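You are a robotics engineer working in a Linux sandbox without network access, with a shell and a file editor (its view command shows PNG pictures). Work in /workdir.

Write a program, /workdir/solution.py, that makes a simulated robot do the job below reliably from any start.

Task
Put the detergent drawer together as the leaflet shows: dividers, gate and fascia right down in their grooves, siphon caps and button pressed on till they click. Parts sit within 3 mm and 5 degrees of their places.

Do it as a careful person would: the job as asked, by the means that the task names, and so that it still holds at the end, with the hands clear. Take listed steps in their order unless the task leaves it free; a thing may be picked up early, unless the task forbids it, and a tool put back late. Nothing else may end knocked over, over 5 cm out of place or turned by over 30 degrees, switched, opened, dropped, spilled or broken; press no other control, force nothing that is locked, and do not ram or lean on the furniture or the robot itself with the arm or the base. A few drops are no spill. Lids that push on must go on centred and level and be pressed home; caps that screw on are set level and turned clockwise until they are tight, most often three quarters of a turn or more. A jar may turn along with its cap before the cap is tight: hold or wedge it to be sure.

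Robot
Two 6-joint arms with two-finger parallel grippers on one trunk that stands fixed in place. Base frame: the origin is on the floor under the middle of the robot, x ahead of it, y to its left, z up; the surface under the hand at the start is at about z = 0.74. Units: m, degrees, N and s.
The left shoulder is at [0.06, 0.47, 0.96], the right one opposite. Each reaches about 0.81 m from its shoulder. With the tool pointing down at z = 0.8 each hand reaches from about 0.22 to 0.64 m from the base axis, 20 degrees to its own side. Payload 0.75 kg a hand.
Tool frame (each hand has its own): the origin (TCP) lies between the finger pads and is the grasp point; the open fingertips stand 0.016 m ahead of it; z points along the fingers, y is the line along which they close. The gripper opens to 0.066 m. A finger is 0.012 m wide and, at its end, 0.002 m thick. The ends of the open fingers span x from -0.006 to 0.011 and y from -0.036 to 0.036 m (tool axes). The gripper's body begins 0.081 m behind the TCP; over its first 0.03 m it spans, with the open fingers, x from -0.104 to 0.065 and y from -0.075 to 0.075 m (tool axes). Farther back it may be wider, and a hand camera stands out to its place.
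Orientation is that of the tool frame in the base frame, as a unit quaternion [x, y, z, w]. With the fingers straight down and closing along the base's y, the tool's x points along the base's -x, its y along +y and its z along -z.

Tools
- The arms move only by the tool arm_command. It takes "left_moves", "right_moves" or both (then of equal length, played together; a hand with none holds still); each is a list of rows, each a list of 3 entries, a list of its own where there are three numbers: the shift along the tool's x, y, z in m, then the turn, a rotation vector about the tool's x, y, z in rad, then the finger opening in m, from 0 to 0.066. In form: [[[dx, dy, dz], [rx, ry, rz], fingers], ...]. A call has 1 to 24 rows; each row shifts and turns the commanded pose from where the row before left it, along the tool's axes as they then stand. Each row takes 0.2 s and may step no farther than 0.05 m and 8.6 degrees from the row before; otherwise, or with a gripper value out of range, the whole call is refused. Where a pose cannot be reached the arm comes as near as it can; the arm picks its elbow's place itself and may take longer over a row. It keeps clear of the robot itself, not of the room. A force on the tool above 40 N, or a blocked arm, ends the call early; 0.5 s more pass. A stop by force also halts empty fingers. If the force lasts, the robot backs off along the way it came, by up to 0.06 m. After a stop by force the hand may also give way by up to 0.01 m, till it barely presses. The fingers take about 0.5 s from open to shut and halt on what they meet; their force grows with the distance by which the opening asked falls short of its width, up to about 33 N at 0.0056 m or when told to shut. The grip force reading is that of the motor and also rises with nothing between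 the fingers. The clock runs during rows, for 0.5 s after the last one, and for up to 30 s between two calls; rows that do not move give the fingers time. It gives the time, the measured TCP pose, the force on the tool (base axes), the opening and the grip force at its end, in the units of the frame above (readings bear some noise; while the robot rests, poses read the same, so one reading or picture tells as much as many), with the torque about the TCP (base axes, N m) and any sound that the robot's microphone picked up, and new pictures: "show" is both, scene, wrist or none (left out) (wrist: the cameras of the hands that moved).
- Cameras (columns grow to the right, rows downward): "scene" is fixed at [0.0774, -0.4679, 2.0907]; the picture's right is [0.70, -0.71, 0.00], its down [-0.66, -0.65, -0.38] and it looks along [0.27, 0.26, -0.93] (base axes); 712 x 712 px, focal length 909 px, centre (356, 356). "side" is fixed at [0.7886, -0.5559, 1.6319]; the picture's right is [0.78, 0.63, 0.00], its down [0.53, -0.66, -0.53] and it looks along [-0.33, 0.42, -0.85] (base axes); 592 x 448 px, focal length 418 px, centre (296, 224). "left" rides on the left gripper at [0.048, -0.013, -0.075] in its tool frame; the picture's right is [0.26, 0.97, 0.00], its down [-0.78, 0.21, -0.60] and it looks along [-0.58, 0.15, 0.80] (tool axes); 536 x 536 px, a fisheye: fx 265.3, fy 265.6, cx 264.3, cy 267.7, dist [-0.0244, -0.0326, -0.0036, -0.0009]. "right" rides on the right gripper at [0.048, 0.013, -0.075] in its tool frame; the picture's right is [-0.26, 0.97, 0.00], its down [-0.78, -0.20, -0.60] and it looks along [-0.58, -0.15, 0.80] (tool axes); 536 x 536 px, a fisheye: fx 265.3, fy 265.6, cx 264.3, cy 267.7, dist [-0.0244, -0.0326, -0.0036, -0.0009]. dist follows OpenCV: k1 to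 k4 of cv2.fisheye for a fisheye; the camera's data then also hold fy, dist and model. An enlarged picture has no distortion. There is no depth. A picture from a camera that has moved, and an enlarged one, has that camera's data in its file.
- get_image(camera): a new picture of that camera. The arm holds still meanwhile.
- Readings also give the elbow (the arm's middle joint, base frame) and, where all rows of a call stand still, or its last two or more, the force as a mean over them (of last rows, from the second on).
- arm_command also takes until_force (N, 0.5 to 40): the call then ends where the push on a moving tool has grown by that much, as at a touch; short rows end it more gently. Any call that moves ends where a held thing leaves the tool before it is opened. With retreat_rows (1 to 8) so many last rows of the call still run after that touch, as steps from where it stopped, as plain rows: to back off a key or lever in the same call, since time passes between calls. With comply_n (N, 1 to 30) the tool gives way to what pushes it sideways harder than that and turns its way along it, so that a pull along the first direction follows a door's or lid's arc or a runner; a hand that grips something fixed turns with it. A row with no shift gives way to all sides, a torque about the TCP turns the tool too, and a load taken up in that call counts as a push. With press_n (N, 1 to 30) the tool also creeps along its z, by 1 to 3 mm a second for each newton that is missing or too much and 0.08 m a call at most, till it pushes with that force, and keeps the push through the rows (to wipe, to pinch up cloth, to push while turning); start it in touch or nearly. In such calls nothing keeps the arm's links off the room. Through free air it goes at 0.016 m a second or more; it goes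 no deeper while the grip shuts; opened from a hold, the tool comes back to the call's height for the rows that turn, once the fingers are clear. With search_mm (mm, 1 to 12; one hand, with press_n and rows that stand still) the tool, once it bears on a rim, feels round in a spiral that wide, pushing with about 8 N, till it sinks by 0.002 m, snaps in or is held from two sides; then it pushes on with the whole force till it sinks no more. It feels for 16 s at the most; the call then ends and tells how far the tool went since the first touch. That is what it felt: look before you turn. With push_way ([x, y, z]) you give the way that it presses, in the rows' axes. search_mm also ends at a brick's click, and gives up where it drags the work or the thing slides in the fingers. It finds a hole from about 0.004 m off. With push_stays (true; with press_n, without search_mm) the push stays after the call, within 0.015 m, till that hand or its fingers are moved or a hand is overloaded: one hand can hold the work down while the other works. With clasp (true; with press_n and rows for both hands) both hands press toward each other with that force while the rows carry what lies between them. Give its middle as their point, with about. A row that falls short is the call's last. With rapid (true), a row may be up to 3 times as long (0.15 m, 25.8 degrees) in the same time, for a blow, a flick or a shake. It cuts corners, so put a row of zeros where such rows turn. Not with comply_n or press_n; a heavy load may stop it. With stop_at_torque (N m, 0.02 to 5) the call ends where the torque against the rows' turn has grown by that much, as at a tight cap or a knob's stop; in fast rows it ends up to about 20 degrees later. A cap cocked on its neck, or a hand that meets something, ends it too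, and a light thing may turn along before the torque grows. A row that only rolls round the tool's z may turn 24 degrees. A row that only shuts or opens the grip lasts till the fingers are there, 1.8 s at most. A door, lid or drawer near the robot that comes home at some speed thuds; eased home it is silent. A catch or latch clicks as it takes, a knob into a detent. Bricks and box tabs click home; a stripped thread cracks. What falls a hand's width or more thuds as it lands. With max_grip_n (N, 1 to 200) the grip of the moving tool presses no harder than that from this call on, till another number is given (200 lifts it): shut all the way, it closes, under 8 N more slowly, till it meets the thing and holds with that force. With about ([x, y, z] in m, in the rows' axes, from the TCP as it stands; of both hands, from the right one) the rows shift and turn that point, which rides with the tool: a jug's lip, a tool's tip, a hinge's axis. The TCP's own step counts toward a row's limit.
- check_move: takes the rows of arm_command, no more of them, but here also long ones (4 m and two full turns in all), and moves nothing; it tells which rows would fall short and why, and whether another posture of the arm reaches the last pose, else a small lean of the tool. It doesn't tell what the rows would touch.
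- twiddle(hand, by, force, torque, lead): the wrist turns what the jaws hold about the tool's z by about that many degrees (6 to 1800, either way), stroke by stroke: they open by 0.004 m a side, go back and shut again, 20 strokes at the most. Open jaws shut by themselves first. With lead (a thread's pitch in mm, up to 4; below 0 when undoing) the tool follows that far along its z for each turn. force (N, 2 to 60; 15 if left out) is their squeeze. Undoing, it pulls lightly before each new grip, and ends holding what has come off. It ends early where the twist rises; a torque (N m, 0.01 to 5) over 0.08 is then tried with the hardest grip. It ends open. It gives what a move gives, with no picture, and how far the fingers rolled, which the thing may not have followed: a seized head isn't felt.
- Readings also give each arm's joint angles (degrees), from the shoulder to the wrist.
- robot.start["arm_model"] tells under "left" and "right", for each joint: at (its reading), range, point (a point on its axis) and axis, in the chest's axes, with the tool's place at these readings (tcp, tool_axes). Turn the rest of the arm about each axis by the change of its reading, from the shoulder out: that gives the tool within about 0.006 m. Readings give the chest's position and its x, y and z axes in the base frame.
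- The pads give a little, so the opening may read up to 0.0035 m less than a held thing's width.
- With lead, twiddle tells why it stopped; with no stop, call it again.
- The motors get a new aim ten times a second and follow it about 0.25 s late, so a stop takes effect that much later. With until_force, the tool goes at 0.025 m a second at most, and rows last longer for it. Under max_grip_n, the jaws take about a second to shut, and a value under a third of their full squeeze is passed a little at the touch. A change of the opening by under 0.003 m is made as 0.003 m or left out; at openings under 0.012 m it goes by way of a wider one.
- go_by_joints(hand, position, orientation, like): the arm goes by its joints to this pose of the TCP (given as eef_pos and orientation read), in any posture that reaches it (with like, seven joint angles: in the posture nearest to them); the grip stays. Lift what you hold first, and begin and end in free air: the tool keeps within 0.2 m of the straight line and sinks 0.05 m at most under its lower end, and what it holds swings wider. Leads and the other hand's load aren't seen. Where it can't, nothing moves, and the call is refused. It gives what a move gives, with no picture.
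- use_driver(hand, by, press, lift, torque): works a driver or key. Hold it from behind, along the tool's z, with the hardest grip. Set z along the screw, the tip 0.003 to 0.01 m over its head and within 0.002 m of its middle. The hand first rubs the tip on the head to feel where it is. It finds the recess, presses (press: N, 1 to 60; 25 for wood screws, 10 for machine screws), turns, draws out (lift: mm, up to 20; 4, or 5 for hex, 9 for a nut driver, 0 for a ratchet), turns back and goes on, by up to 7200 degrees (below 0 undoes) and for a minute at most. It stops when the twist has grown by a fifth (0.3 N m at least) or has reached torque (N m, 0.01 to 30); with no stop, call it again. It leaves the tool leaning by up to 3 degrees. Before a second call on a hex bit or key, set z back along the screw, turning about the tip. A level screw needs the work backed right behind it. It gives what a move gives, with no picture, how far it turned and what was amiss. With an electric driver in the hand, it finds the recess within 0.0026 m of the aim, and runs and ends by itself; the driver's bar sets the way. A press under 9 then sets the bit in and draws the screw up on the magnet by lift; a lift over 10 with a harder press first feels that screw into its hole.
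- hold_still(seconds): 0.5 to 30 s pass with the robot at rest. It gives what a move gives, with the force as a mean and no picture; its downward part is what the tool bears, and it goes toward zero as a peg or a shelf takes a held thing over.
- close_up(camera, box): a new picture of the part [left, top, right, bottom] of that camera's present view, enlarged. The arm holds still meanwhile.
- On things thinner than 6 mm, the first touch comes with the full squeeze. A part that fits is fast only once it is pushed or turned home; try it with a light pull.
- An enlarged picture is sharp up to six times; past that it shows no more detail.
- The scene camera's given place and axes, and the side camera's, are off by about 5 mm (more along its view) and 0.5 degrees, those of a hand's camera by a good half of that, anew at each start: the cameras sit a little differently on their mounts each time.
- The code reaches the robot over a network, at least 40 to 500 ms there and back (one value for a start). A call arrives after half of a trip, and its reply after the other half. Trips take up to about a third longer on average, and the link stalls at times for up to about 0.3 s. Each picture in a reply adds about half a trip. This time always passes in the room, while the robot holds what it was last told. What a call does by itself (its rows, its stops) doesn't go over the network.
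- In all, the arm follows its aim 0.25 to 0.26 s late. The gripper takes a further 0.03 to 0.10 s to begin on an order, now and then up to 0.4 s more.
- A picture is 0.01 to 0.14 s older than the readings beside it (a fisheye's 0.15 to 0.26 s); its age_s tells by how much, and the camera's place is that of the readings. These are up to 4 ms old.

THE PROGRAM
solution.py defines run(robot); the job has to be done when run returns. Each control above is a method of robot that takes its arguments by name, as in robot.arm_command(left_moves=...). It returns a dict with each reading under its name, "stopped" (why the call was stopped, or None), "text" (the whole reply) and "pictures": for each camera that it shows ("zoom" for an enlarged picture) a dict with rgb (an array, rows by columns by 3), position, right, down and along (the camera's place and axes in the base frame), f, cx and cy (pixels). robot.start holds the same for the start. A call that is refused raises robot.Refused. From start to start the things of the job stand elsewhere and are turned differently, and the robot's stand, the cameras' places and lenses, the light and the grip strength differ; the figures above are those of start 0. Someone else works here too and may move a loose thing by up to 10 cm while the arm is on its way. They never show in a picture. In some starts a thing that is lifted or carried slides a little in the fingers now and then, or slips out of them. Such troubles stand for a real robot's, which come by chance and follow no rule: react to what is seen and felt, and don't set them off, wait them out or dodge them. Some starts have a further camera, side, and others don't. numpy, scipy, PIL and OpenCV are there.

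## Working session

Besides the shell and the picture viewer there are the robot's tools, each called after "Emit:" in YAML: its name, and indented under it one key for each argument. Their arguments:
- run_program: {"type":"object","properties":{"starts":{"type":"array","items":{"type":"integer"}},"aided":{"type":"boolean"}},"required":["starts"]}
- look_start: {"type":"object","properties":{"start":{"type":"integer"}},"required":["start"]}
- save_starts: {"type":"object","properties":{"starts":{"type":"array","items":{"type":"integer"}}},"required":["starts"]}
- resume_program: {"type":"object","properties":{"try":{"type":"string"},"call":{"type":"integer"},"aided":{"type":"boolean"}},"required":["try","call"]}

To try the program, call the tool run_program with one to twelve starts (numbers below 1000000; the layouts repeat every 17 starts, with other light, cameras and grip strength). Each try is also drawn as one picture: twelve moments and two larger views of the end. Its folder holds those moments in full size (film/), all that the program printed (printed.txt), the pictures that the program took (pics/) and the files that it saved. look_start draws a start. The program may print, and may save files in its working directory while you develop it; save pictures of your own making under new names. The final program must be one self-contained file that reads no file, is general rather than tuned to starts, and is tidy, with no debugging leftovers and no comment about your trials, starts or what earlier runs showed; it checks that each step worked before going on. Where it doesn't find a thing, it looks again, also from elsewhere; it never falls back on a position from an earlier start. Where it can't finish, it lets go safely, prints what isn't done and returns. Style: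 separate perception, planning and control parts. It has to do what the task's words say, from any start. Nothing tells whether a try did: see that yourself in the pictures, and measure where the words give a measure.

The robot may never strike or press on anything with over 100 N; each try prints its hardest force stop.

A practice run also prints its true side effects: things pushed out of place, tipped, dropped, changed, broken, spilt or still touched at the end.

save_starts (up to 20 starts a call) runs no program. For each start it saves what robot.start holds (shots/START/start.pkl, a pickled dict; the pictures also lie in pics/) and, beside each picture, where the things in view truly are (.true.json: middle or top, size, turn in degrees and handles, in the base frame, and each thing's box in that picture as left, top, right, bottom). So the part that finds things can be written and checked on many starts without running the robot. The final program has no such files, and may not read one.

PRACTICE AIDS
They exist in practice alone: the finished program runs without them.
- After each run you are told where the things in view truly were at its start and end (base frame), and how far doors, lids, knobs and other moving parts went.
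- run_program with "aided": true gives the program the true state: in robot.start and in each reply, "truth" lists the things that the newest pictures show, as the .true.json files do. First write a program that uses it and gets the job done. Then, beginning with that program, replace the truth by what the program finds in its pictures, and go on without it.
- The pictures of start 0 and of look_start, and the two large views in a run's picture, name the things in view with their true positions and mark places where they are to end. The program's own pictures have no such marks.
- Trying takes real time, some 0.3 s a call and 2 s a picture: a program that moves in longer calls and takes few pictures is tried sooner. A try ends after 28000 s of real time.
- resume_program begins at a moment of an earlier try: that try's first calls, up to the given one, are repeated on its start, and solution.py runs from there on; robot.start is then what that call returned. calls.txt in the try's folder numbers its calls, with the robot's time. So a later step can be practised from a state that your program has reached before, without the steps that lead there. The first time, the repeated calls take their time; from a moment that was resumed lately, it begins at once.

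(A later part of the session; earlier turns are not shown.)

```bash
cd /workdir && cat src/25_shapes.py src/55_stations.py
```

```text
# ======================================================================================
# The things of the job (millimetres, origin under the middle of each)
# ======================================================================================

TABLE = 0.74
BOARD = 9 * MM


def solids(tone, *pieces):
    return [Solid(corners, tone) for corners in pieces]


def groove(place, foot, top):
    """Two ribs with a flared mouth; place maps (across, out from the wall, z) to the thing."""
    levels = [(foot, 1.75), (top - 3, 1.75), (top, 3.1)]
    return [[place(side * across, out, z) for z, inner in levels for across in (inner, 4.3) for out in (0, 4)]
            for side in (-1, 1)]


def drawer_shape():
    pieces = [box((-115, 115), (-58, 58), (0, 4))]
    for s in (-1, 1):
        pieces += [box((-115, 115), (55 * s, 58 * s), (4, 48)), box((112 * s, 115 * s), (-55, 55), (4, 48)),
                   box((-115, -112), (58 * s, 63 * s), (0, 44)) + box((-114.2, -112.8), (58 * s, 61 * s), (48,)),
                   box((99 + 4.25 * s, 99 + 8 * s), (-38, -18), (4, 44)),
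                   box((94.75, 103.25), (-28 + 6.3 * s, -28 + 10 * s), (4, 44))]
        pieces += groove(lambda across, out, z: (s * (112 - out), across, z), 4, 48)
    for x, s in GROOVES:
        pieces += groove(lambda across, out, z: (x + across, s * (55 - out), z), 4, 48)
    for x in POSTS:
        pieces += [lathe([(4, 6), (4, 32.8), (2.8, 34)], x, 28), lathe([(7, 4), (7, 6)], x, 28)]
    return solids("white", *pieces)


def long_divider_shape():
    pieces = [box((-111.5, 111.5), (-1.5, 1.5), (0, 44))]
    for x, s in GROOVES:
        pieces += groove(lambda across, out, z: (x + across, s * (1.5 + out), z), 0, 44)
    return solids("white", *pieces)


def fascia_shape():
    """The slab with its finger recess lies at x < 0, the channels for the drawer at x > 0."""
    arc = np.linspace(0, np.pi / 2, 5)

    def rounded(ends, xs):
        return [(x, s * (69 + 6 * np.cos(a)), 35 + t * (29 + 6 * np.sin(a)))
                for x in xs for s in ends for t in (-1, 1) for a in arc]

    front = (-12, -4)
    pieces = [rounded((-1, 1), (-4, 0)), box(front, (-42, 42), (0, 14)), box(front, (-42, 42), (36, 70)),
              box((0, 2.8), (-50, 50), (48, 51))]
    for s in (-1, 1):
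        pieces += [rounded((s,), front) + box(front, (42 * s,), (0, 70)),
                   box((0, 7), (63.3 * s, 67 * s), (0, 47)), box((3.5, 7), (58.4 * s, 63.3 * s), (0, 47))]
    return solids("white", *pieces)


def cover_shape():
    skirts = [box((12 * s, 64 * s), (23.5 * t, 25 * t), (0, 6)) for s in (-1, 1) for t in (-1, 1)]
    return (solids("blue", box((-75, 75), (-29, 29), (6, 8.3)), box((-20, 20), (-2.8, 2.8), (8.3, 21)), *skirts)
            + solids("hole", *(lathe([(12, 8), (12, 8.35)], x) for x in (-55, 55))))


def button_shape():
    arc = np.linspace(0, np.pi / 2, 4)
    octant = [(6 + 2 * np.cos(a) * np.cos(b), 9 + 2 * np.sin(a) * np.cos(b), 5 + 2 * np.sin(b)) for a in arc for b in arc]
    head = [np.multiply(point, signs) + (0, 0, 19) for point in octant for signs in box(*[(-1, 1)] * 3)]
    stem = box((-4, 4), (-6, 6), (1.5, 12)) + box((-2.8, 2.8), (-4.8, 4.8), (0,))
    return solids("orange", head, stem, box((-4.8, 4.8), (-8, 8), (26, 26.5)))


def divider_board_shape():
    rails = [box((x + 1.9 * s, x + 7.9 * s), (y - 20, y + 20), (9, 20)) for x, y in RAILS for s in (-1, 1)]
    rails += [box(xs, (-30, 30), (9, 20)) for xs in ((-60, -51), (-82, -73))]
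    return solids("wood", box((-110, 110), (-120, 120), (0, 9))) + solids("peg", *rails)


def siphon_board_shape():
    holders = [box((x - 20, x + 20), (85 + 1.9 * s, 85 + 7.9 * s), (9, 20)) for x in (-75, 75) for s in (-1, 1)]
    holders += [lathe([(3.8, 9), (3.8, 19)], x, -70, 12) for x in (-70, 0)] + [box((55, 85), (-85, -55), (9, 22))]
    return solids("wood", box((-125, 125), (-120, 120), (0, 9))) + solids("peg", *holders)


GROOVES = ((-36, 1), (38, 1), (-10, -1))
POSTS = (1, 75)
RAILS = ((5, 50), (70, 50), (38, -60))


class Kind:
    """A shape, the ways it can rest, and the turns about z that leave it the same."""

    def __init__(self, shape, rests=(), turns=1, stands=True):
        self.solids, self.tone, self.turns = shape, shape[0].tone, turns
        self.corners = np.concatenate([solid.corners for solid in shape])
        self.corners = self.corners[ConvexHull(self.corners).vertices]
        self.centre = (self.corners.min(0) + self.corners.max(0)) / 2
        self.radius = norm(self.corners - self.centre, axis=1).max()
        self.top = self.corners[self.corners[:, 2] > self.corners[:, 2].max() - 1e-4].mean(0)
        mixtures = np.random.default_rng(0).dirichlet(np.full(len(self.corners), 1.5 / len(self.corners)), 500)
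        self.skin = np.vstack([self.corners, mixtures @ self.corners])
        self.rests = [np.eye(3)] + [rot(axis, 90) for axis in rests]
        self.steady = self.rests[0 if stands else 1:]
        self.twins = np.array([pose(rotation=rot(Z, 360 * k / turns)) for k in range(turns)])

    def resting(self, R, x, y, floor):
        """The pose, turned by R, with the middle over (x, y) and the lowest corner on the floor."""
        middle = R @ self.centre
        return pose((x - middle[0], y - middle[1], floor - (self.corners @ R[2]).min()), R)


KINDS = {
    "leaflet": Kind(solids("white", box((-210, 210), (-96, -95), (0,)) + box((-210, 210), (52, 53), (265,)))),
    "drawer": Kind(drawer_shape()),
    "divider board": Kind(divider_board_shape()),
    "siphon board": Kind(siphon_board_shape()),
    "cover": Kind(cover_shape(), (), 2),
    "gate": Kind(solids("blue", box((-26.5, 26.5), (-1.5, 1.5), (0, 40)), box((-11, 11), (-1.5, 1.5), (40, 54))),
                 (X,), 2, stands=False),
    "cap": Kind(solids("green", lathe([(8, 0), (8, 38.5), (6.5, 40)]))
                + solids("hole", lathe([(4.5, -0.05), (4.5, 0.5)])), (Y,), 24),
    "button": Kind(button_shape(), (Y, X), 2, stands=False),
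    "fascia": Kind(fascia_shape(), (Y, -Y)),
    "long divider": Kind(long_divider_shape(), (X, -X)),
    "short divider": Kind(solids("grey", box((-26.5, 26.5), (-1.5, 1.5), (0, 44))), (X,), 2, stands=False),
}
FURNITURE = ("drawer", "siphon board", "divider board", "leaflet")


class Approach:
    """How a part comes at its guide (drawer's axes).

    A plate has hardly any play, so it comes tilted: its low corner enters with room to spare,
    and a slanting descent by depth takes that corner home before the other one enters. With a
    twist, the part's lower edge shears along the drawer's rim and squares the two up.
    """

    def __init__(self, depth, low=(0, 0), tilt=0.0, twist=0.0, aside=(0, 0), slant=(0, 0), play=(0.7, 0.7)):
        self.depth, self.play, self.tilt, self.twist = depth * MM, np.array(play) * MM, tilt, twist
        self.low, self.aside, self.way = np.r_[low, 0] * MM, np.r_[aside, 0] * MM, unit(np.r_[slant, -1.0])

    def start(self, T):
        """The part's pose as its low corner reaches the guide; T is that of a straight descent."""
        R = rot(Z, self.twist) @ rot(unit(np.cross(Z, self.low)), self.tilt)
        return shifted(turned(T, R, T[:3, 3] + self.low), self.aside)


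class Step:
    """One step of the leaflet: a part, its seat in the drawer, and the approaches to choose from.

    entry is how high over its seat the part meets its guide, release how high it may be let go.
    """

    def __init__(self, name, seat, yaw, entry, release, approaches, clicks=False):
        self.name, self.seat, self.clicks = name, flat_pose(*np.array(seat) * MM, yaw), clicks
        self.entry, self.release, self.rests_at, self.approaches = entry * MM, release * MM, 0.002 * clicks, approaches
        self.thing, self.goal, self.failures, self.clicked, self.done = None, None, 0, False, False


def leaflet_steps():
    def across(name, x, side):
        return Step(name, (x, 28.25 * side, 4), 90, 44, 30, [
            Approach(7.5, (0, 26.5 * end), 5, 0, (0, -2.5 * end), (0, 0.8 * end), (0.6, 1.1)) for end in (-1, 1)])

    return [Step("long divider", (0, 0, 4), 0, 44, 30, [
                Approach(9.5, (111.5, 0), 1.6, aside=(-2.3, 0), slant=(0.65, 0), play=(1.2, 0.75))]),
            across("short divider", -36, 1), across("short divider", 38, 1), across("gate", -10, -1),
            Step("cap", (1, 28, 6), 0, 28, 19, [Approach(6)], clicks=True),
            Step("cap", (75, 28, 6), 0, 28, 19, [Approach(6)], clicks=True),
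            Step("cover", (38, 28.25, 42), 0, 6, 2, [Approach(4, (60, 0), play=(1.0, 1.1))]),
            Step("button", (99, -28, 32), 0, 12, 5, [Approach(5)], clicks=True),
            Step("fascia", (-115.25, 0, 0), 0, 48, 30, [
                Approach(13, (0, 63 * end), 4, 0.5 * end, (-1.9, 2.3 * end), (0.5, -0.52 * end), (0.5, 0.8))
                for end in (-1, 1)])]
MODEL_PLACE = flat_pose(0.4, 0, TABLE, 0)
POOR = -7.5


def flat_poses(xs, ys, yaws):
    """A grid of poses on the table."""
    poses = np.tile(np.array([flat_pose(0, 0, TABLE, yaw) for yaw in yaws]), (len(xs), len(ys), 1, 1, 1))
    poses[..., 0, 3], poses[..., 1, 3] = xs[:, None, None], ys[:, None]
    return poses


def footprint(corners):
    """Points, a centimetre apart, over the rectangle that these corners cover."""
    low, high = corners.min(0), corners.max(0)
    xs, ys = (np.linspace(a, b, int((b - a) / 0.01) + 2) for a, b in zip(low[:2], high[:2]))
    return np.array(box(xs, ys, (0,)))


def placed(poses, points):
    return np.swapaxes(poses[..., :3, :3] @ points.T + poses[..., :3, 3:], -1, -2)


def as_far_as(steps, step):
    """The relief of the drawer, at a model place, with all that the leaflet puts in before this step."""
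    parts = [Thing(s.name, MODEL_PLACE @ s.seat) for s in steps[:steps.index(step)]]
    return Relief([Thing("drawer", MODEL_PLACE)] + parts)


def step_quality(step, choices, relief, arms, stations):
    """How well a step can be done with the drawer at each of these stations."""
    best = np.full(len(stations), -np.inf)
    for choice in choices:
        quality = choice.quality + choice.leaving(MODEL_PLACE @ step.seat, relief, step.release)[0]
        quality = (quality + sight_quality(choice.arm, step.name, choice.grips)).ravel()
        rows = np.argsort(-quality)[:80]
        rows = rows[quality[rows] > -np.inf]
        if len(rows):
            tools = stations[:, None] @ choice.tools(step.seat).reshape(-1, 4, 4)[rows]
            best = np.maximum(best, (quality[rows] + reach_quality(choice.arm, tools)).max(1))
    if step.clicks:
        tops = placed(stations, apply(step.seat, KINDS[step.name].top[None]))[:, 0]
        best += np.max([pressing_tools(arm, tops, (0, 180))[1].max(1) for arm in arms], 0)
    return best


class Stations:
    """Places to which the drawer can be slid, on a grid through the place where it stands."""

    CELL, TURN = 0.015, 10

    def __init__(self, world):
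        drawer = world.drawer
        (x, y), yaw = drawer.pose()[:2, 3], heading(drawer.pose()[:3, 0])
        steps = [np.arange(min(round((low - at) / self.CELL), -1), max(round((high - at) / self.CELL), 1) + 1)
                 for at, low, high in ((x, 0.29, 0.56), (y, -0.22, 0.16))]
        steps.append(np.arange(-180, 180, self.TURN) // self.TURN)
        self.here = tuple(-axis[0] for axis in steps)
        self.axes = x + steps[0] * self.CELL, y + steps[1] * self.CELL, yaw + steps[2] * self.TURN
        self.poses = flat_poses(*self.axes)
        self.world = world
        self.relief = Relief([body for body in world.obstacles() if body not in world.with_parts(drawer)])
        outline = footprint(drawer.kind.corners)
        self.outline = outline[(np.abs(outline) > np.abs(outline).max(0) - 0.002)[:, :2].any(1)]
        self.crowding = self._crowding(self.poses, self.outline)

    def _crowding(self, poses, outline):
        """From 0 with room all round, over 1 close to something, to 100 in its way or off the table."""
        points = placed(poses, outline)
        low, near, wide = (self.relief.under(points, margin).max(-1) - TABLE for margin in (2, 9, 25))
        inside = (points[..., 0] - self.world.edge[0] - self.world.edge[1] * points[..., 1]).min(-1)
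        return 100.0 * ((low > 0.002) | (inside < 0.005)) + (near > 0.002) + 2 * (wide > 0.03) + (inside < 0.03)

    def qualities(self, step, choices, relief, arms):
        """How well a step can be done at every third station."""
        chosen = (self.crowding < 100) & (np.indices(self.crowding.shape).sum(0) % 3 == sum(self.here) % 3)
        chosen[self.here] = True
        quality = np.full(chosen.shape, -np.inf)
        quality[chosen] = step_quality(step, choices, relief, arms, self.poses[chosen])
        if step.name == "fascia":
            crowding = self._crowding(self.poses[chosen], footprint(apply(step.seat, KINDS[step.name].corners)))
            quality[chosen] -= np.where(crowding < 100, crowding, np.inf)
        return quality

    def _tolls(self, choices):
        """For the best grips on the drawer: what it costs to be at each station with it."""
        ranked = sorted(((quality, choice, k) for choice in choices for k, quality in enumerate(choice.quality)),
                        key=lambda grip: -grip[0])[:60]
        near = ndimage.binary_dilation(self.crowding < 100) | (np.abs(
            np.moveaxis(np.indices(self.crowding.shape), 0, -1) - self.here).max(-1) < 3)
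        tolls = np.full((len(ranked),) + near.shape, np.inf, np.float32)
        for toll, (_, choice, k) in zip(tolls, ranked):
            toll[near] = 1 + 2 * self.crowding[near] - reach_quality(choice.arm, self.poses[near] @ choice.grips.poses[k])
        return ranked, tolls / 100

    def plan_slide(self, choices, qualities):
        """A grip on the drawer, and its way to where the first of the steps can be done and all suit best; or None."""
        if not choices:
            return None
        overall = 0.3 * self.crowding
        for rank, quality in enumerate(q for q in qualities if q.max() > -np.inf):
            overall = overall + (0.85 ** (rank - 1) if rank else 2) * np.clip(quality.max() - quality, 0.7, 5 if rank else 10)
        possible = qualities[0] > -np.inf
        ranked, tolls = self._tolls(choices)
        costs = np.full(tolls.shape, np.inf, np.float32)
        costs[(slice(None),) + self.here] = [-0.5 * quality for quality, _, _ in ranked]
        for _ in range(40):
            neighbours = ndimage.minimum_filter(costs, footprint=ndimage.generate_binary_structure(3, 1)[None], mode="nearest")
            costs = np.minimum(costs, neighbours + tolls)
        cells = np.moveaxis(np.indices(possible.shape), 0, -1)
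        ideal = cells.reshape(-1, 3)[np.argmin(np.where(possible, overall, np.inf))]
        total = costs + np.where(possible, overall, 1000 + self.crowding + np.abs(cells - ideal).sum(-1))
        grip, *cell = np.unravel_index(total.argmin(), total.shape)
        way = [tuple(cell)]
        while way[-1] != self.here:
            around = [tuple(np.clip(np.add(way[-1], move), 0, np.array(possible.shape) - 1)) for move in box(*[(-1, 0, 1)] * 3)]
            way.append(min(around, key=lambda cell: costs[grip][cell]))
        if len(way) == 1:
            return None
        marks = np.array([[axis[k] for axis, k in zip(self.axes, cell)] for cell in way[::-1]])
        marks[1:-1] = (marks[:-2] + 2 * marks[1:-1] + marks[2:]) / 4
        plan = Plan(-total.min(), ranked[grip][1], ranked[grip][2], self.poses[tuple(cell)])
        plan.way = [flat_pose(x, y, TABLE, yaw) for x, y, yaw in marks]
        return plan


def free_spots(world, relief, kind, rest):
    """Poses in which a thing rests so on a level spot, and how much room there is around each."""
    spots = flat_poses(np.arange(0.27, 0.6, 0.025), np.arange(-0.5, 0.5, 0.025), np.arange(0, 360, 22.5)).reshape(-1, 4, 4)
    T = kind.resting(rest, 0, 0, 0)
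    points = placed(spots, footprint(apply(T, kind.corners)))
    floor = ground(world.boards, spots[:, :3, 3])
    flat = (relief.under(points, 10).max(1) < floor + 0.002) & (relief.under(points, 1).min(1) > floor - 0.002)
    flat &= points[..., 0].min(1) > world.edge[0] + 0.04
    goals = spots[flat] @ T
    goals[:, 2, 3] += floor[flat] - TABLE
    quality = -sum(ramp(relief.under(points[flat], margin).max(1) - floor[flat], 0.003, 0.04) for margin in (20, 35))
    quality -= 2 * ramp(np.abs(goals[:, 1, 3]), 0.3, 0.5)
    rows = np.argsort(-quality + 0.3 * np.random.default_rng(0).random(len(quality)))[:1200]
    return goals[rows], quality[rows]


def plan_setting_down(arms, step, choices, step_relief, world):
    """A way to put a part down so that it can be taken to its seat from there; or None."""
    kind, grips = KINDS[step.name], GRIPS[step.name]
    thing = max(choices, key=lambda choice: choice.quality.max()).thing
    choices = [choice for choice in choices if choice.thing is thing]
    others = [body for body in world.obstacles() if body is not thing]
    relief = Relief(others)
    onward = leaving_quality(MODEL_PLACE @ step.seat @ grips.poses, grips.widths, step_relief, step.release)[0]
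    onward = np.tile(onward.reshape(kind.turns, -1).max(0), kind.turns)
    offers = []
    for rest in kind.steady:
        T = kind.resting(rest, 0, 0, 0)
        goals, quality = free_spots(world, relief, kind, rest)
        again = taking_quality(MODEL_PLACE @ T @ grips.poses, grips, Relief([]), Relief([Thing(step.name, MODEL_PLACE @ T)]))
        again += onward + sight_quality(arms[0], step.name, grips)
        rows = np.argsort(-again)[:60]
        quality += np.max([(again[rows] + reach_quality(arm, goals[:, None] @ grips.poses[rows])).max(1) for arm in arms], 0)
        there = np.full(len(goals), -np.inf)
        for choice in choices:
            first = (choice.quality + choice.leaving(MODEL_PLACE @ T, Relief([]), 0.002)[0]).ravel()
            rows = np.argsort(-first)[:60]
            tools = goals[:, None] @ choice.tools(np.eye(4)).reshape(-1, 4, 4)[rows]
            there = np.maximum(there, (first[rows] + reach_quality(choice.arm, tools)).max(1))
        offers += [offer for offer in zip(quality + there, goals) if offer[0] > -np.inf]
    for _, goal in sorted(offers, key=lambda offer: -offer[0])[:40]:
        plan = plan_move(choices, goal, relief, 0.002, by_sight=False)
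        if plan:
            there = Thing(step.name, plan.goal)
            if any(np.isfinite(choice.leaving(MODEL_PLACE @ step.seat, step_relief, step.release)[0][:, choice.grips.seats]).any()
                   for choice in choices_for(arms, [there], others + [there])):
                return plan
    return None


def plan_next(world, arms, steps, step, done_before):
    """What to do next for a step: "seat" its part, "slide" the drawer or "set down" the part; and the plan."""
    def want(step):
        loose = [thing for thing in world.named(step.name) if not thing.seated]
        return step, choices_for(arms, loose, world.obstacles()), as_far_as(steps, step), arms

    _, choices, step_relief, _ = wanted = want(step)
    plan = plan_move(choices, world.drawer.pose() @ step.seat, Relief(world.obstacles()), step.release)
    stations = Stations(world)
    quality = stations.qualities(*wanted)
    if not plan:
        quality[stations.here] = -np.inf
    note("next", step.name, plan and round(plan.quality, 1), quality[stations.here].round(1), "best", quality.max().round(1))  #DEV
    if quality.max() < POOR and choices and "set down" not in done_before:
        detour = plan_setting_down(arms, step, choices, step_relief, world)
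        if detour and detour.quality > quality.max() + 1.5:
            return "set down", detour
    if quality[stations.here] < quality.max() - 2.5 and not (plan and "slide" in done_before):
        qualities = [quality] + [stations.qualities(*want(later)) for later in steps[steps.index(step) + 1:]]
        slide = stations.plan_slide(choices_for(arms, [world.drawer], world.obstacles()), qualities)
        if slide:
            return "slide", slide
    if plan:
        return "seat", plan
    detour = plan_setting_down(arms, step, choices, step_relief, world) if choices else None
    if not detour:
        raise Trouble("there is no way to get the %s to its place" % step.name)
    return "set down", detour


def plan_again(world, plan, step):
    """The plan brought up to date with what was seen since; None if it has lost much of its worth."""
    relief = Relief([body for body in world.obstacles() if body is not plan.thing])
    choices = choices_for([plan.arm], [plan.thing], world.obstacles())
    if step:
        fresh = plan_move(choices, world.drawer.pose() @ step.seat, relief, step.release)
    else:
        fresh = plan_move(choices, plan.goal, relief, 0.002, by_sight=False)
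    return fresh if fresh and fresh.quality > plan.quality - 3 else None


def plan_putting_away(world, arm):
    """The best free spot on which to lay down what an arm holds."""
    kind, relief = arm.holds.kind, Relief(world.obstacles())
    choices = choices_for([arm], [arm.holds], [])
    for limit, rest in itertools.product((0.002, 0.02), kind.rests):
        for goal in free_spots(world, relief, kind, rest)[0][:200]:
            plan = plan_move(choices, goal, relief, limit, by_sight=False)
            if plan:
                return plan
    raise Trouble("there is no room to lay down the %s" % arm.holds.name)


def plan_end_views(arm, cap):
    """Tool poses, the best first, from which the hand's camera faces an end of a lying cap."""
    axis, start = cap.pose()[:3, 2], arm.tool()
    eye = arm.camera.frame.world()[:3, 3] - cap.middle()
    offers = []
    for offset in (0.08, -0.08, 0.11, -0.11, 0.14, -0.14):
        shift = (offset * unit(axis * (1, 1, 0)) - eye) * (1, 1, 0)
        sight = eye + shift - np.sign(offset) * 0.02 * axis
        facing, ahead = np.sign(offset) * unit(sight) @ axis, -unit(sight) @ arm.camera.frame.world()[:3, 2]
        if facing > 0.4 and reach_quality(arm, shifted(start, shift)[None])[0] > -np.inf:
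            offers.append((min(facing, 0.55) + 0.3 * min(ahead, 0.8) - norm(shift) / 3, shifted(start, shift)))
    return [tool for _, tool in sorted(offers, key=lambda offer: -offer[0])]


def plan_search(world, arms):
    """Arms and tool poses from which a hand's camera looks down on the boards and on the table between them."""
    spots = [board.middle() for board in world.boards]
    spots += [np.array([x, y, TABLE]) for x in (0.3, 0.5) for y in (-0.4, -0.2, 0, 0.2, 0.4)]
    turns = np.array([pose(rotation=rot(Z, yaw) @ DOWN @ rot(Y, tilt)) for yaw in range(0, 360, 30) for tilt in (0, 15)])
    for spot in spots:
        offers = []
        for arm in arms:
            tools = turns.copy()
            tools[:, :3, 3] = spot - turns[:, :3, :3] @ apply(arm.camera.nominal, (0, -0.05, 0.25))
            offers += [(quality, arm, tool) for quality, tool in zip(reach_quality(arm, tools), tools)
                       if quality > -np.inf and not arm.holds]
        if offers:
            yield max(offers, key=lambda offer: offer[0])[1:]


class Entry:
    """A held part's way into its guide; poses and shifts of the part are in the drawer's frame."""

    def __init__(self, step, plan, drawer):
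        self.step, self.arm, self.thing, self.drawer = step, plan.arm, plan.thing, drawer
        self.goal = inverse(drawer.pose()) @ plan.goal
        self.sight = (self.goal @ inverse(self.thing.frame.T) @ self.arm.camera.frame.T)[:3, 3] - self.goal[:3, 3]
        self.approach = max(step.approaches, key=lambda approach: approach.low @ self.sight)
        self.feet = np.array([self.approach.low, -self.approach.low]) @ self.goal[:3, :3]
        self.hedge(0, 0)

    def hedge(self, along, across):
        """Moves the aim along and across the camera's line of sight, by so many times the play."""
        x, y = unit(self.sight[:2])
        shift = self.approach.play * (along * x - across * y, along * y + across * x)
        self.mouth = self.approach.start(shifted(self.goal, np.r_[shift, self.step.entry]))

    def way(self):
        return self.drawer.pose()[:3, :3] @ self.approach.way

    def tool_for(self, T):
        return self.drawer.pose() @ T @ inverse(self.thing.frame.T)

    def tool_before(self, distance):
        return self.tool_for(shifted(self.mouth, -distance * self.approach.way))

    def tool_aloft(self):
        return shifted(self.tool_before(0.009), 0.024 * Z)

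    def feet_from(self, T):
        return apply(inverse(self.drawer.pose()) @ self.thing.pose(), self.feet) - apply(T, self.feet)

    def off_line(self):
        """How far the feet, going on as they are, would miss their marks, in shares of the play."""
        misses, way = self.feet_from(self.mouth), self.approach.way
        return np.abs((misses - misses[:, 2:] / way[2] * way)[:, :2] / self.approach.play).max()

    def depths(self):
        return self.step.entry - self.feet_from(self.goal)[:, 2]

    def depth(self):
        return self.depths().min()

    def in_guide(self):
        return np.abs(self.feet_from(self.goal)[:, :2]).max() < (0.007 if self.step.clicks else 0.0035)

    def region(self):
        guide = apply(self.drawer.pose() @ self.goal, self.thing.kind.corners)
        return np.vstack([self.thing.corners(), guide, cube(guide.mean(0), 0.04)])

    def detail(self):
        """What to enlarge besides: a small part, or the end of the fascia that enters first."""
        foot = apply(self.drawer.pose() @ self.mouth, self.feet[0])
        if self.step.clicks:
            return np.vstack([self.thing.corners(), cube(foot, 0.006)])
        if self.step.name == "fascia":
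            return cube(foot + 0.02 * Z, 0.025)
```

```bash
cd /workdir && cat src/50_planning.py src/47_world.py
```

```text
# ======================================================================================
# Planning
# ======================================================================================

class Relief:
    """How high things stand over each spot of the table."""

    LOW, SHAPE = np.array([-0.1, -0.9]), (1100, 1700)

    def __init__(self, bodies):
        self.height = np.full(self.SHAPE, TABLE, np.float32)
        for body in bodies:
            for solid in body.solids:
                self._add(solid, body.frame.world())
        self._grown = {}

    def _add(self, solid, T):
        corners = (apply(T, solid.corners)[:, :2] - self.LOW) / MM
        low = np.clip(np.floor(corners.min(0)), 0, self.SHAPE).astype(int)
        high = np.clip(np.ceil(corners.max(0)) + 1, 0, self.SHAPE).astype(int)
        spots = np.moveaxis(np.mgrid[low[0]:high[0], low[1]:high[1]], 0, -1) * MM + self.LOW
        normals = solid.normals @ T[:3, :3].T
        room = solid.offsets + normals @ T[:3, 3] - spots @ normals[:, :2].T
        slope = np.where(np.abs(normals[:, 2]) < 1e-6, 1e-6, normals[:, 2])
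        top, bottom = (room / slope)[..., slope > 0].min(-1), (room / slope)[..., slope < 0].max(-1)
        patch = self.height[low[0]:high[0], low[1]:high[1]]
        patch[:] = np.where(top >= bottom, np.maximum(patch, top), patch)

    def under(self, points, margin):
        """The greatest height within so many millimetres of each point."""
        if margin not in self._grown:
            disc = cv2.getStructuringElement(cv2.MORPH_ELLIPSE, (2 * margin + 1,) * 2)
            self._grown[margin] = cv2.dilate(self.height, disc)
        cells = np.clip(np.rint((points[..., :2] - self.LOW) / MM).astype(int), 0, np.array(self.SHAPE) - 1)
        return self._grown[margin][cells[..., 0], cells[..., 1]]

    def overlap(self, poses, points, margin):
        """For each pose, how far these points of it must rise to be clear."""
        placed = points @ np.swapaxes(poses[:, :3, :3], 1, 2) + poses[:, None, :3, 3]
        return (self.under(placed, margin) - placed[..., 2]).max(1)

    def rise(self, tools, openings, margin):
        """For each tool pose, how far the gripper must rise to be clear, by a margin in millimetres."""
        gaps = np.broadcast_to(openings, len(tools))[:, None, None] / 2 * FINGER_SIDES[:, None] * Y
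        return np.maximum(self.overlap(tools, FINGER_POINTS + gaps, margin),
                          self.overlap(tools, HAND_POINTS, 6 + margin) + (2 + margin) * MM)


MARGINS = (1, 2, 4)
LEAST_SLACK = 4.5
ROOM_TO_LEAVE = 0.010


def lean(tools):
    return np.degrees(np.arccos(np.clip(-tools[..., 2, 2], -1, 1)))


def trunk_clearance(arm, tools):
    """How far the hand stays from the bar in front of the trunk and from its arm's own foot."""
    x, y, z = np.moveaxis(tools[:, :3, :3] @ HAND_CORNERS.T + tools[:, :3, 3:], 1, 0)
    radius = np.hypot(x - arm.kinematics.shoulder[0], y - arm.kinematics.shoulder[1])
    return np.minimum(np.maximum(x - 0.18, z - 0.845), np.maximum(radius - 0.11, z - 0.95)).min(1)


def reach_quality(arm, tools):
    """From 0 for poses that the arm takes with ease, down to -inf for those out of its reach.

    Poses at which something has gone wrong before count as harder.
    """
    poses = tools.reshape(-1, 4, 4)
    quality = np.full(len(poses), -np.inf)
    slack = arm.kinematics.slack(arm.calibration.rough_joints_for(poses))
    rows = np.flatnonzero(slack > LEAST_SLACK)
    poses = poses[rows]
    clearance = trunk_clearance(arm, poses)
    poses[:, 2, 3] += 0.05
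    slack = np.minimum(slack[rows], arm.kinematics.slack(arm.calibration.rough_joints_for(poses)))
    strain = 3 * ((1 - ramp(slack, 8, 22)) ** 2 + 1 - ramp(slack, LEAST_SLACK, 8) + (1 - ramp(clearance, 0, 0.03)) ** 2)
    for snag in arm.snags:
        alike = (poses[:, :3, :3] * snag[:3, :3]).sum((1, 2)) > 1 + 2 * np.cos(np.radians(12))
        strain += 1.5 * (alike & (norm(poses[:, :3, 3] - snag[:3, 3], axis=1) < 0.05))
    quality[rows] = np.where((slack > LEAST_SLACK) & (clearance > 0), -strain, -np.inf)
    return quality.reshape(tools.shape[:-2]) - (lean(tools) / 50) ** 2


def level_enough(tools):
    return (lean(tools) < 62) & (np.abs(tools[..., 2, 1]) < 0.35)


def taking_quality(tools, grips, around, with_it):
    """How freely the gripper gets to these grips; around is the relief without the thing."""
    quality = np.full(len(tools), -np.inf)
    rows = np.flatnonzero(level_enough(tools))
    for margin in MARGINS:
        if len(rows):
            wide = grips.widths[rows] + grips.rooms[rows]
            rise = np.maximum(with_it.rise(tools[rows], wide, margin), around.rise(tools[rows], grips.widths[rows], margin))
            rows = rows[rise < 0.0007]
            quality[rows] = -2.0 / margin
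    return quality - grips.penalties - 4 * np.abs(tools[:, 2, 1])


def leaving_quality(tools, widths, around, limit):
    """How freely the gripper can let go at these poses or at most limit above them, and how far above."""
    quality, height = np.full(len(tools), -np.inf), np.zeros(len(tools))
    rows = np.flatnonzero(level_enough(tools))
    for margin in MARGINS:
        if len(rows):
            rise = np.max([around.rise(tools[rows], widths[rows] + room, margin) for room in (0, ROOM_TO_LEAVE)], 0)
            rows, rise = rows[rise < limit], np.maximum(rise[rise < limit], 0)
            value = -2.0 / margin - 1.5 * rise / limit
            better = value > quality[rows]
            quality[rows[better]], height[rows[better]] = value[better], rise[better]
    return quality, height


def sight_quality(arm, name, grips):
    """How well the hand's camera sees the foot of a thing held so; the fascia hides its channels from the front."""
    kind = KINDS[name]
    foot = kind.corners[kind.corners[:, 2] < kind.corners[:, 2].min() + 0.007]
    points = (foot - grips.poses[:, None, :3, 3]) @ grips.poses[:, :3, :3]
    eye, axis = arm.camera.nominal[:3, 3], arm.camera.nominal[:3, 2]
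    rays = unit(points - eye)
    ahead = np.cross(rays, FINGERTIP + 0.005 * X - eye)[..., 1] < 0
    angle = np.where(ahead, np.degrees(np.arccos(rays @ axis)), 90).min(1)
    hidden = (name == "fascia") * (placed(grips.poses, eye[None])[:, 0, 0] < -0.006)
    return np.where(grips.seats, -4 * ramp(angle, 35, 60) - 2 * hidden, -np.inf)


class Choice:
    """The grips with which an arm can take a thing, or the one with which it holds it."""

    def __init__(self, arm, thing, grips, quality):
        self.arm, self.thing, self.grips, self.quality = arm, thing, grips, quality

    def tools(self, goal):
        """The tool's poses for each of the thing's turns at the goal (rows) and each grip."""
        return (goal @ self.thing.kind.twins)[:, None] @ self.grips.poses

    def leaving(self, goal, relief, limit):
        tools = self.tools(goal)
        widths = np.tile(self.grips.widths, len(tools))
        return [a.reshape(tools.shape[:2]) for a in leaving_quality(tools.reshape(-1, 4, 4), widths, relief, limit)]


def choices_for(arms, things, bodies):
    """All ways to come by one of these things; one that is in a hand already leaves no other."""
    for arm in arms:
        if arm.holds in things:
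            grip = gather([(inverse(arm.holds.frame.T), arm.width + 0.001, 0.0, 0.0, arm.holds.may_seat)])
            return [Choice(arm, arm.holds, grip, np.zeros(1))]
    found, with_it = [], Relief(bodies)
    for thing in things:
        grips = GRIPS[thing.name]
        tools = thing.pose() @ grips.poses
        free = taking_quality(tools, grips, Relief([body for body in bodies if body is not thing]), with_it)
        for arm in arms:
            quality = (free + reach_quality(arm, tools)).reshape(thing.kind.turns, -1)
            usable = np.flatnonzero(quality.max(0) > -np.inf)
            rows = quality.argmax(0)[usable] * quality.shape[1] + usable
            if len(rows) and (not arm.holds or arm.holds.name == thing.name):
                found.append(Choice(arm, thing, grips[rows], quality.ravel()[rows]))
    return found


class Plan:
    """Which arm takes a thing with which grip, and where the thing is to go."""

    def __init__(self, quality, choice, index, goal):
        self.quality, self.arm, self.thing, self.goal = quality, choice.arm, choice.thing, goal
        self.grip, self.width, self.room, _, self.seats = choice.grips[index].columns


def plan_move(choices, goal, relief, limit, by_sight=True):
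    """The best way to bring one of the things to a pose, or to let it go at most limit above; or None."""
    best = None
    for choice in choices:
        quality = choice.quality + choice.leaving(goal, relief, limit)[0] + reach_quality(choice.arm, choice.tools(goal))
        if by_sight:
            quality += sight_quality(choice.arm, choice.thing.name, choice.grips)
        twin, index = np.unravel_index(quality.argmax(), quality.shape)
        if quality.max() > (best.quality if best else -np.inf):
            best = Plan(quality.max(), choice, index, goal @ choice.thing.kind.twins[twin])
    return best


def pressing_tools(arm, tops, yaws):
    """Poses that put the shut fingertips on these points, leaning away from the shoulder, and their quality."""
    outward = unit((tops - arm.kinematics.shoulder) * (1, 1, 0))
    tilts = np.radians([0, 6, 12, 18, 25, 35])
    leans = Rotation.from_rotvec((np.cross(outward, Z)[:, None] * tilts[:, None]).reshape(-1, 3)).as_matrix()
    turns = (leans[:, None] @ np.array([rot(Z, yaw) @ DOWN for yaw in yaws])).reshape(len(tops), -1, 3, 3)
    tools = np.tile(np.eye(4), turns.shape[:2] + (1, 1))
    tools[..., :3, :3], tools[..., :3, 3] = turns, tops[:, None] - turns @ FINGERTIP
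    return tools, reach_quality(arm, tools) - (lean(tools) / 12) ** 2


def plan_press(arms, thing, relief):
    """The arm and the tool's pose that best press on a thing's top; on a plate the fingertips lie across it."""
    best, top = (-np.inf, None, None), apply(thing.pose(), thing.kind.top)
    across = thing.pose()[:3, 1] * (thing.name not in ("cap", "button"))
    for arm in arms:
        tools, quality = (a[0] for a in pressing_tools(arm, top[None] + 0.003 * Z, ALL_ROUND))
        quality -= 300 * np.maximum(relief.rise(tools, 0, 3), 0) + np.abs(tools[:, 2, 1])
        quality -= 0.1 * np.abs(arm.kinematics.solve(tools) - arm.q).sum(1)
        quality += 2 * np.abs(tools[:, :3, 0] @ across)
        if quality.max() > best[0]:
            best = quality.max(), arm, tools[quality.argmax()]
    if not best[1]:
        raise Trouble("the %s is out of reach" % thing.name)
    return best[1:]


def plan_way(arm, goal, relief):
    """Joint postures that take the tool, and what it holds, up, across and down to a pose."""
    def postures(a, b):
        count = int(np.abs((b - a) / np.radians([6, 5, 6, 7, 7, 7.5])).max()) + 1
        return [a + (b - a) * (k + 1) / count for k in range(count)]

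    def upright(a, b):
        count = int(abs(b[2, 3] - a[2, 3]) / 0.02) + 1
        return [arm.calibration.joints_for(between(a, b, (k + 1) / count)) for k in range(count)]

    start = arm.tool()
    lowest = min(start[2, 3], goal[2, 3])
    for height in np.arange(lowest, max(TABLE + 0.3, lowest + 0.01), 0.02):
        first, last = (shifted(T, Z * max(height - T[2, 3], 0)) for T in (start, goal))
        across = postures(arm.calibration.joints_for(first), arm.calibration.joints_for(last))
        tools = np.array([first] + [arm.calibration.true_pose(q) for q in across])
        tools = np.array([between(a, b, share) for a, b in zip(tools, tools[1:]) for share in (0, 0.5)] + [last])
        rise = relief.rise(tools, arm.opening, 14)
        if arm.holds:
            rise = np.maximum(rise, relief.overlap(tools @ arm.holds.frame.T, arm.holds.kind.skin, 14))
        if rise.max() < -0.025:
            break
    return (upright(start, first) if height > start[2, 3] else []) + across + (
        upright(last, goal) if height > goal[2, 3] else [])
# ======================================================================================
# Perception: keeping track of everything
# ======================================================================================

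FIRM_GRIP = (1.0, 0.5, 0.8, 1.2, 2, 1.2)


class Trouble(Exception):
    """A step did not go as planned."""


def cube(middle, half):
    return middle + np.array(box(*[(-half, half)] * 3))


class World:
    """The things on the table, as the fixed cameras and the hands' cameras show them."""

    REGION = np.array(box((0.2, 0.72), (-0.62, 0.48), (TABLE + BOARD,)))

    def __init__(self, robot):
        self.camera = FixedCamera(robot, "scene")
        self.things, self.fixtures, self.edge = [], [], None

    def named(self, name):
        return [thing for thing in self.things if thing.name == name]

    @property
    def drawer(self):
        return self.named("drawer")[0]

    @property
    def boards(self):
        return [thing for thing in self.things if thing.kind.tone == "wood"]

    def obstacles(self):
        return [thing for thing in self.things if not thing.held] + self.fixtures

    def survey(self, parts, zoom=3):
        """Finds the furniture and these loose parts from above, with the arms out of the way."""
        view = self.camera.view(self.REGION, zoom)
        chart = Chart(view)
        found = self._find_drawer(view, chart)
        find_all(FURNITURE[1:3], view, chart, found)
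        if self.edge is None:
            for thing in found:
                thing.loosen(15, 0.02, 0.02, 3)
            fit([view], found, [view.frame] + [thing.frame for thing in found], reach=0.003)
            del chart
            chart = Chart(view)
            chart.strike_out(found[0])
            self.edge = chart.edge
        cloth = chart.cloth()
        if cloth:
            chart.strike_out(cloth)
        found += [thing for thing in self.things if thing.held]
        self._find_loose(view, chart, found, list(FURNITURE[3:]) + parts)
        if not self.fixtures:
            self.fixtures = [self._side_wall()] + [cloth] * bool(cloth)
        note("survey", [(t.name, round(t.score, 2)) for t in found])  #DEV

    def _find_drawer(self, view, chart):
        """The drawer, and what is in it."""
        if not self.named("drawer"):
            found = []
            find_all(["drawer"], view, chart, found)
            if not found:
                raise Trouble("the drawer is not to be seen")
            return found
        drawer, parts = self.drawer, self.with_parts(self.drawer)[1:]
        white = chart.maps["white"]
        chart.maps["white"] = np.maximum(white, chart.maps["blue"] * any(part.name == "cover" for part in parts))
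        guesses = [shifted(T, Z * (TABLE - T[2, 3])) for T in chart.guesses(drawer.kind, [], 3)]
        guesses += [T @ pose(rotation=rot(Z, 180)) for T in guesses]
        chart.maps["white"] = white
        drawer.score = best_fit([view], drawer, [drawer.pose()] + guesses, [], 0.012, parts)
        if drawer.score < 0.25:
            raise Trouble("the drawer is not to be seen")
        chart.strike_out(drawer, tones=("white", "grey"))
        for part in parts:
            chart.strike_out(part, 3)
        return [drawer] + parts

    def search_from(self, arm, parts):
        """Looks for those of these parts that are missing with a hand's camera."""
        region = apply(arm.camera.frame.world(), box((-0.3, 0.3), (-0.3, 0.3), (0.3,)))
        view = self.look(arm, region)
        chart = Chart(view)
        for thing in self.things:
            if thing.kind.tone != "wood":
                chart.strike_out(thing)
        self._find_loose(view, chart, self.things, parts)

    def _find_loose(self, view, chart, known, names):
        """Makes the known things, and those of these names that the view shows beside them, all there is."""
        missing = [name for name in KINDS for _ in range(names.count(name) - [t.name for t in known].count(name))]
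        find_all(missing, view, chart, known)
        self.things = known
        for thing in known:
            if thing.frame.parent is None:
                thing.square_up()
                if thing.name == "cap" and thing.lies():
                    thing.loosen(1, 1, 0.5, 1)
                    tell_ends(view, thing, fit([view], [thing], [thing.frame], known, 0.001))

    def _side_wall(self):
        """The table ends at a wall on the right: the hands stay near the things on that side."""
        y = min(thing.corners()[:, 1].min() for thing in self.things) / MM - 140
        return Body(solids("other", box((-100, 1000), (y - 200, y), (0, 2000))), Frame(np.eye(4)))

    def look(self, arm, points, detail=None, sought=None, checked=None, doubted=False, aloft=False):
        """Fits the tool and the things in view to the hand's pictures of some points, and of a detail.

        A thing that is sought may have been moved, and if doubted may lie another way round;
        one that is checked may stand off its seat. Aloft, what the hand holds touches nothing else.
        """
        views = [arm.camera.view(region, arm.width) for region in (points, detail) if region is not None]
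        view = views[0]
        tool, doubt = arm.frame, arm.calibration.uncertainty()
        tool.expected, tool.information = tool.T.copy(), np.linalg.inv(doubt)
        seen = [thing for thing in self.things if thing.name != "leaflet"
                and view.contains(view.project(apply(thing.pose(), thing.kind.skin)), -20).sum() > 4]
        standing = [thing for thing in seen if not thing.held]
        movable = [thing for thing in seen if not thing.seated or thing is checked]
        for thing in self.things:
            thing.score = 0.0
        if not standing:
            return view
        distance = min(norm(thing.middle() - view.frame.world()[:3, 3]) for thing in standing)
        shift, turn = np.sqrt(np.diag(doubt).reshape(2, 3).max(1))
        reach = 3 * np.hypot(shift, turn * distance)
        if reach > 0.006:
            search(view, standing, [tool], seen, reach, np.degrees(2.5 * turn))
        if sought in standing:
            sought.loosen(15, 0.05, 0.1, 8) if sought.name in FURNITURE else sought.loosen(15, 3, 1, 8)
            search(view, [t for t in self.with_parts(sought) if t in seen], [sought.frame], seen, 0.02, 12)
            if doubted and sought.name not in FURNITURE:
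                sought.square_up()
                best_fit([view], sought, [sought.pose()] + rivals(sought, self.boards), seen, 0.003)
        for thing in standing:
            if thing.name == "drawer" or thing.name == "long divider" and thing is sought:
                self._try_lengthwise(view, thing, seen)
        if checked in seen:
            self._try_heights(view, checked, seen)
        if sought and arm.holds in seen:
            self._find_in_hand(views[-1], arm.holds, seen)
            if aloft:
                self._find_slide(views[-1], arm.holds, seen)
        for thing in movable:
            self._loosen(thing, tool, thing is sought or thing is checked)
        outcome = fit(views, seen, [tool] + [thing.frame for thing in movable], (), 0.003, 0.0008)
        for thing in seen:
            thing.score = outcome.score(thing)
        if max(thing.score for thing in standing) > 0.3:
            arm.calibration.learn(tool.T, outcome.covariance[:6, :6])
        show(views, outcome, arm, seen)  #DEV
        for thing in seen:
            if thing.name == "cap" and thing.lies():
                tell_ends(views[-1], thing, outcome)
        return view

    def with_parts(self, thing):
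        return [other for other in self.things if thing.frame in other.frame.chain()]

    def _try_lengthwise(self, view, thing, others):
        """A long thing's long edges fit wherever it is along its length: tries it at several places."""
        bodies = [part for part in self.with_parts(thing) if part in others]
        T, tried = thing.frame.T, []
        for shift in sorted(np.arange(-15, 16, 3), key=abs):
            thing.frame.T = T @ pose(shift * MM * X)
            thing.loosen(2, 0.05, 0.1, 0.5)
            outcome = fit([view], bodies, [thing.frame], others, 0.002, 0.002)
            merit = sum(map(outcome.merit, bodies))
            tried.append((merit - 0.1 * abs(shift), thing.frame.T) if shift else (merit + 2, T))
        thing.frame.T = max(tried, key=lambda rival: rival[0])[1]
        if gap(T, thing.frame.T)[0] > 0.001: note("lengthwise", thing.name, difference(T, thing.frame.T)[0] / MM, np.array([m for m, _ in tried]).round())  #DEV

    def _try_heights(self, view, thing, others):
        """A part may have stuck on its way down."""
        T, tried = thing.frame.T, []
        for height in (0, 5, 10, 16, 22, 30):
            thing.frame.T = shifted(T, height * MM * Z)
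            self._loosen(thing, None, True)
            outcome = fit([view], [thing], [thing.frame], others, 0.002, 0.002)
            tried.append((outcome.merit(thing) - 3 - 0.1 * height, thing.frame.T) if height else (outcome.merit(thing), T))
        thing.frame.T = max(tried, key=lambda rival: rival[0])[1]
        if thing.frame.T is not T: note("heights", np.array([m for m, _ in tried]))  #DEV

    @staticmethod
    def _find_in_hand(view, thing, others):
        """A held thing may have slid or turned between the pads."""
        T, pads = thing.frame.T, thing.frame.parent.T @ pose(PADS)
        thing.loosen_about(pads, FIRM_GRIP)
        outcome = fit([view], [thing], [thing.frame], others, 0.002, 0.001)
        best = (outcome.merit(thing) + 2 + 0.05 * outcome.amount(thing), T)
        thing.frame.T = T
        thing.loosen_about(pads, (3, 0.5, 2, 1.5, 6, 1.5))
        for angle, across, along in itertools.product((0, -4, 4, -9, 9), (0, -4, 4), (0, 4)):
            thing.frame.T = turned(shifted(T, np.array([across, 0, along]) * MM), rot(Y, angle), PADS)
            merit = fit([view], [thing], [thing.frame], others, 0.002, 0.001).merit(thing)
            best = max(best, (merit, thing.frame.T), key=lambda rival: rival[0])
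        thing.frame.T = best[1]
        note("  in hand", difference(T @ inverse(T) @ pose(PADS), best[1] @ inverse(T) @ pose(PADS)) / MM_DEG)  #DEV

    @staticmethod
    def _find_slide(view, thing, others):
        """A plate that has slid down looks like one that is off centre; but the pads keep it centred."""
        T, tool = thing.frame.T, thing.frame.parent.T
        square, down, tried = thing.between_pads(T), unit(-tool[2, :3] * (1, 0, 1)), []
        for slide in (0, 4):
            thing.frame.T = shifted(square, slide * MM * down)
            thing.loosen_about(tool @ pose(PADS, np.c_[np.cross(Y, down), Y, down]), (1, 0.15, 4, 0.7, 2, 0.7))
            tried.append((fit([view], [thing], [thing.frame], others, 0.002, 0.0008).merit(thing) - slide / 4, thing.frame.T))
        slid = max(tried, key=lambda rival: rival[0])[1]
        thing.frame.T = slid if norm(apply(slid @ inverse(square), PADS) - PADS) > 0.002 else T
        if thing.frame.T is not T: note("slid in hand", (apply(slid @ inverse(square), PADS) - PADS) / MM)  #DEV

    @staticmethod
    def _loosen(thing, tool, unsure):
        if thing.held:
            thing.loosen_about(tool.T @ pose(PADS), FIRM_GRIP)
        elif thing.kind.tone == "wood":
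            thing.loosen(0.5, 0.05, 0.1, 0.2)
        elif thing.name == "drawer":
            thing.loosen(5 if unsure else 2, 0.05, 0.1, 3 if unsure else 1)
        elif thing.seated:
            thing.loosen(*((2, 1, 4, 2) if thing.name == "cover" else (0.35, 1, 5, 0.7)))
        else:
            thing.loosen(5 if unsure else 1.5, 2, 0.7, 4 if unsure else 2)
```

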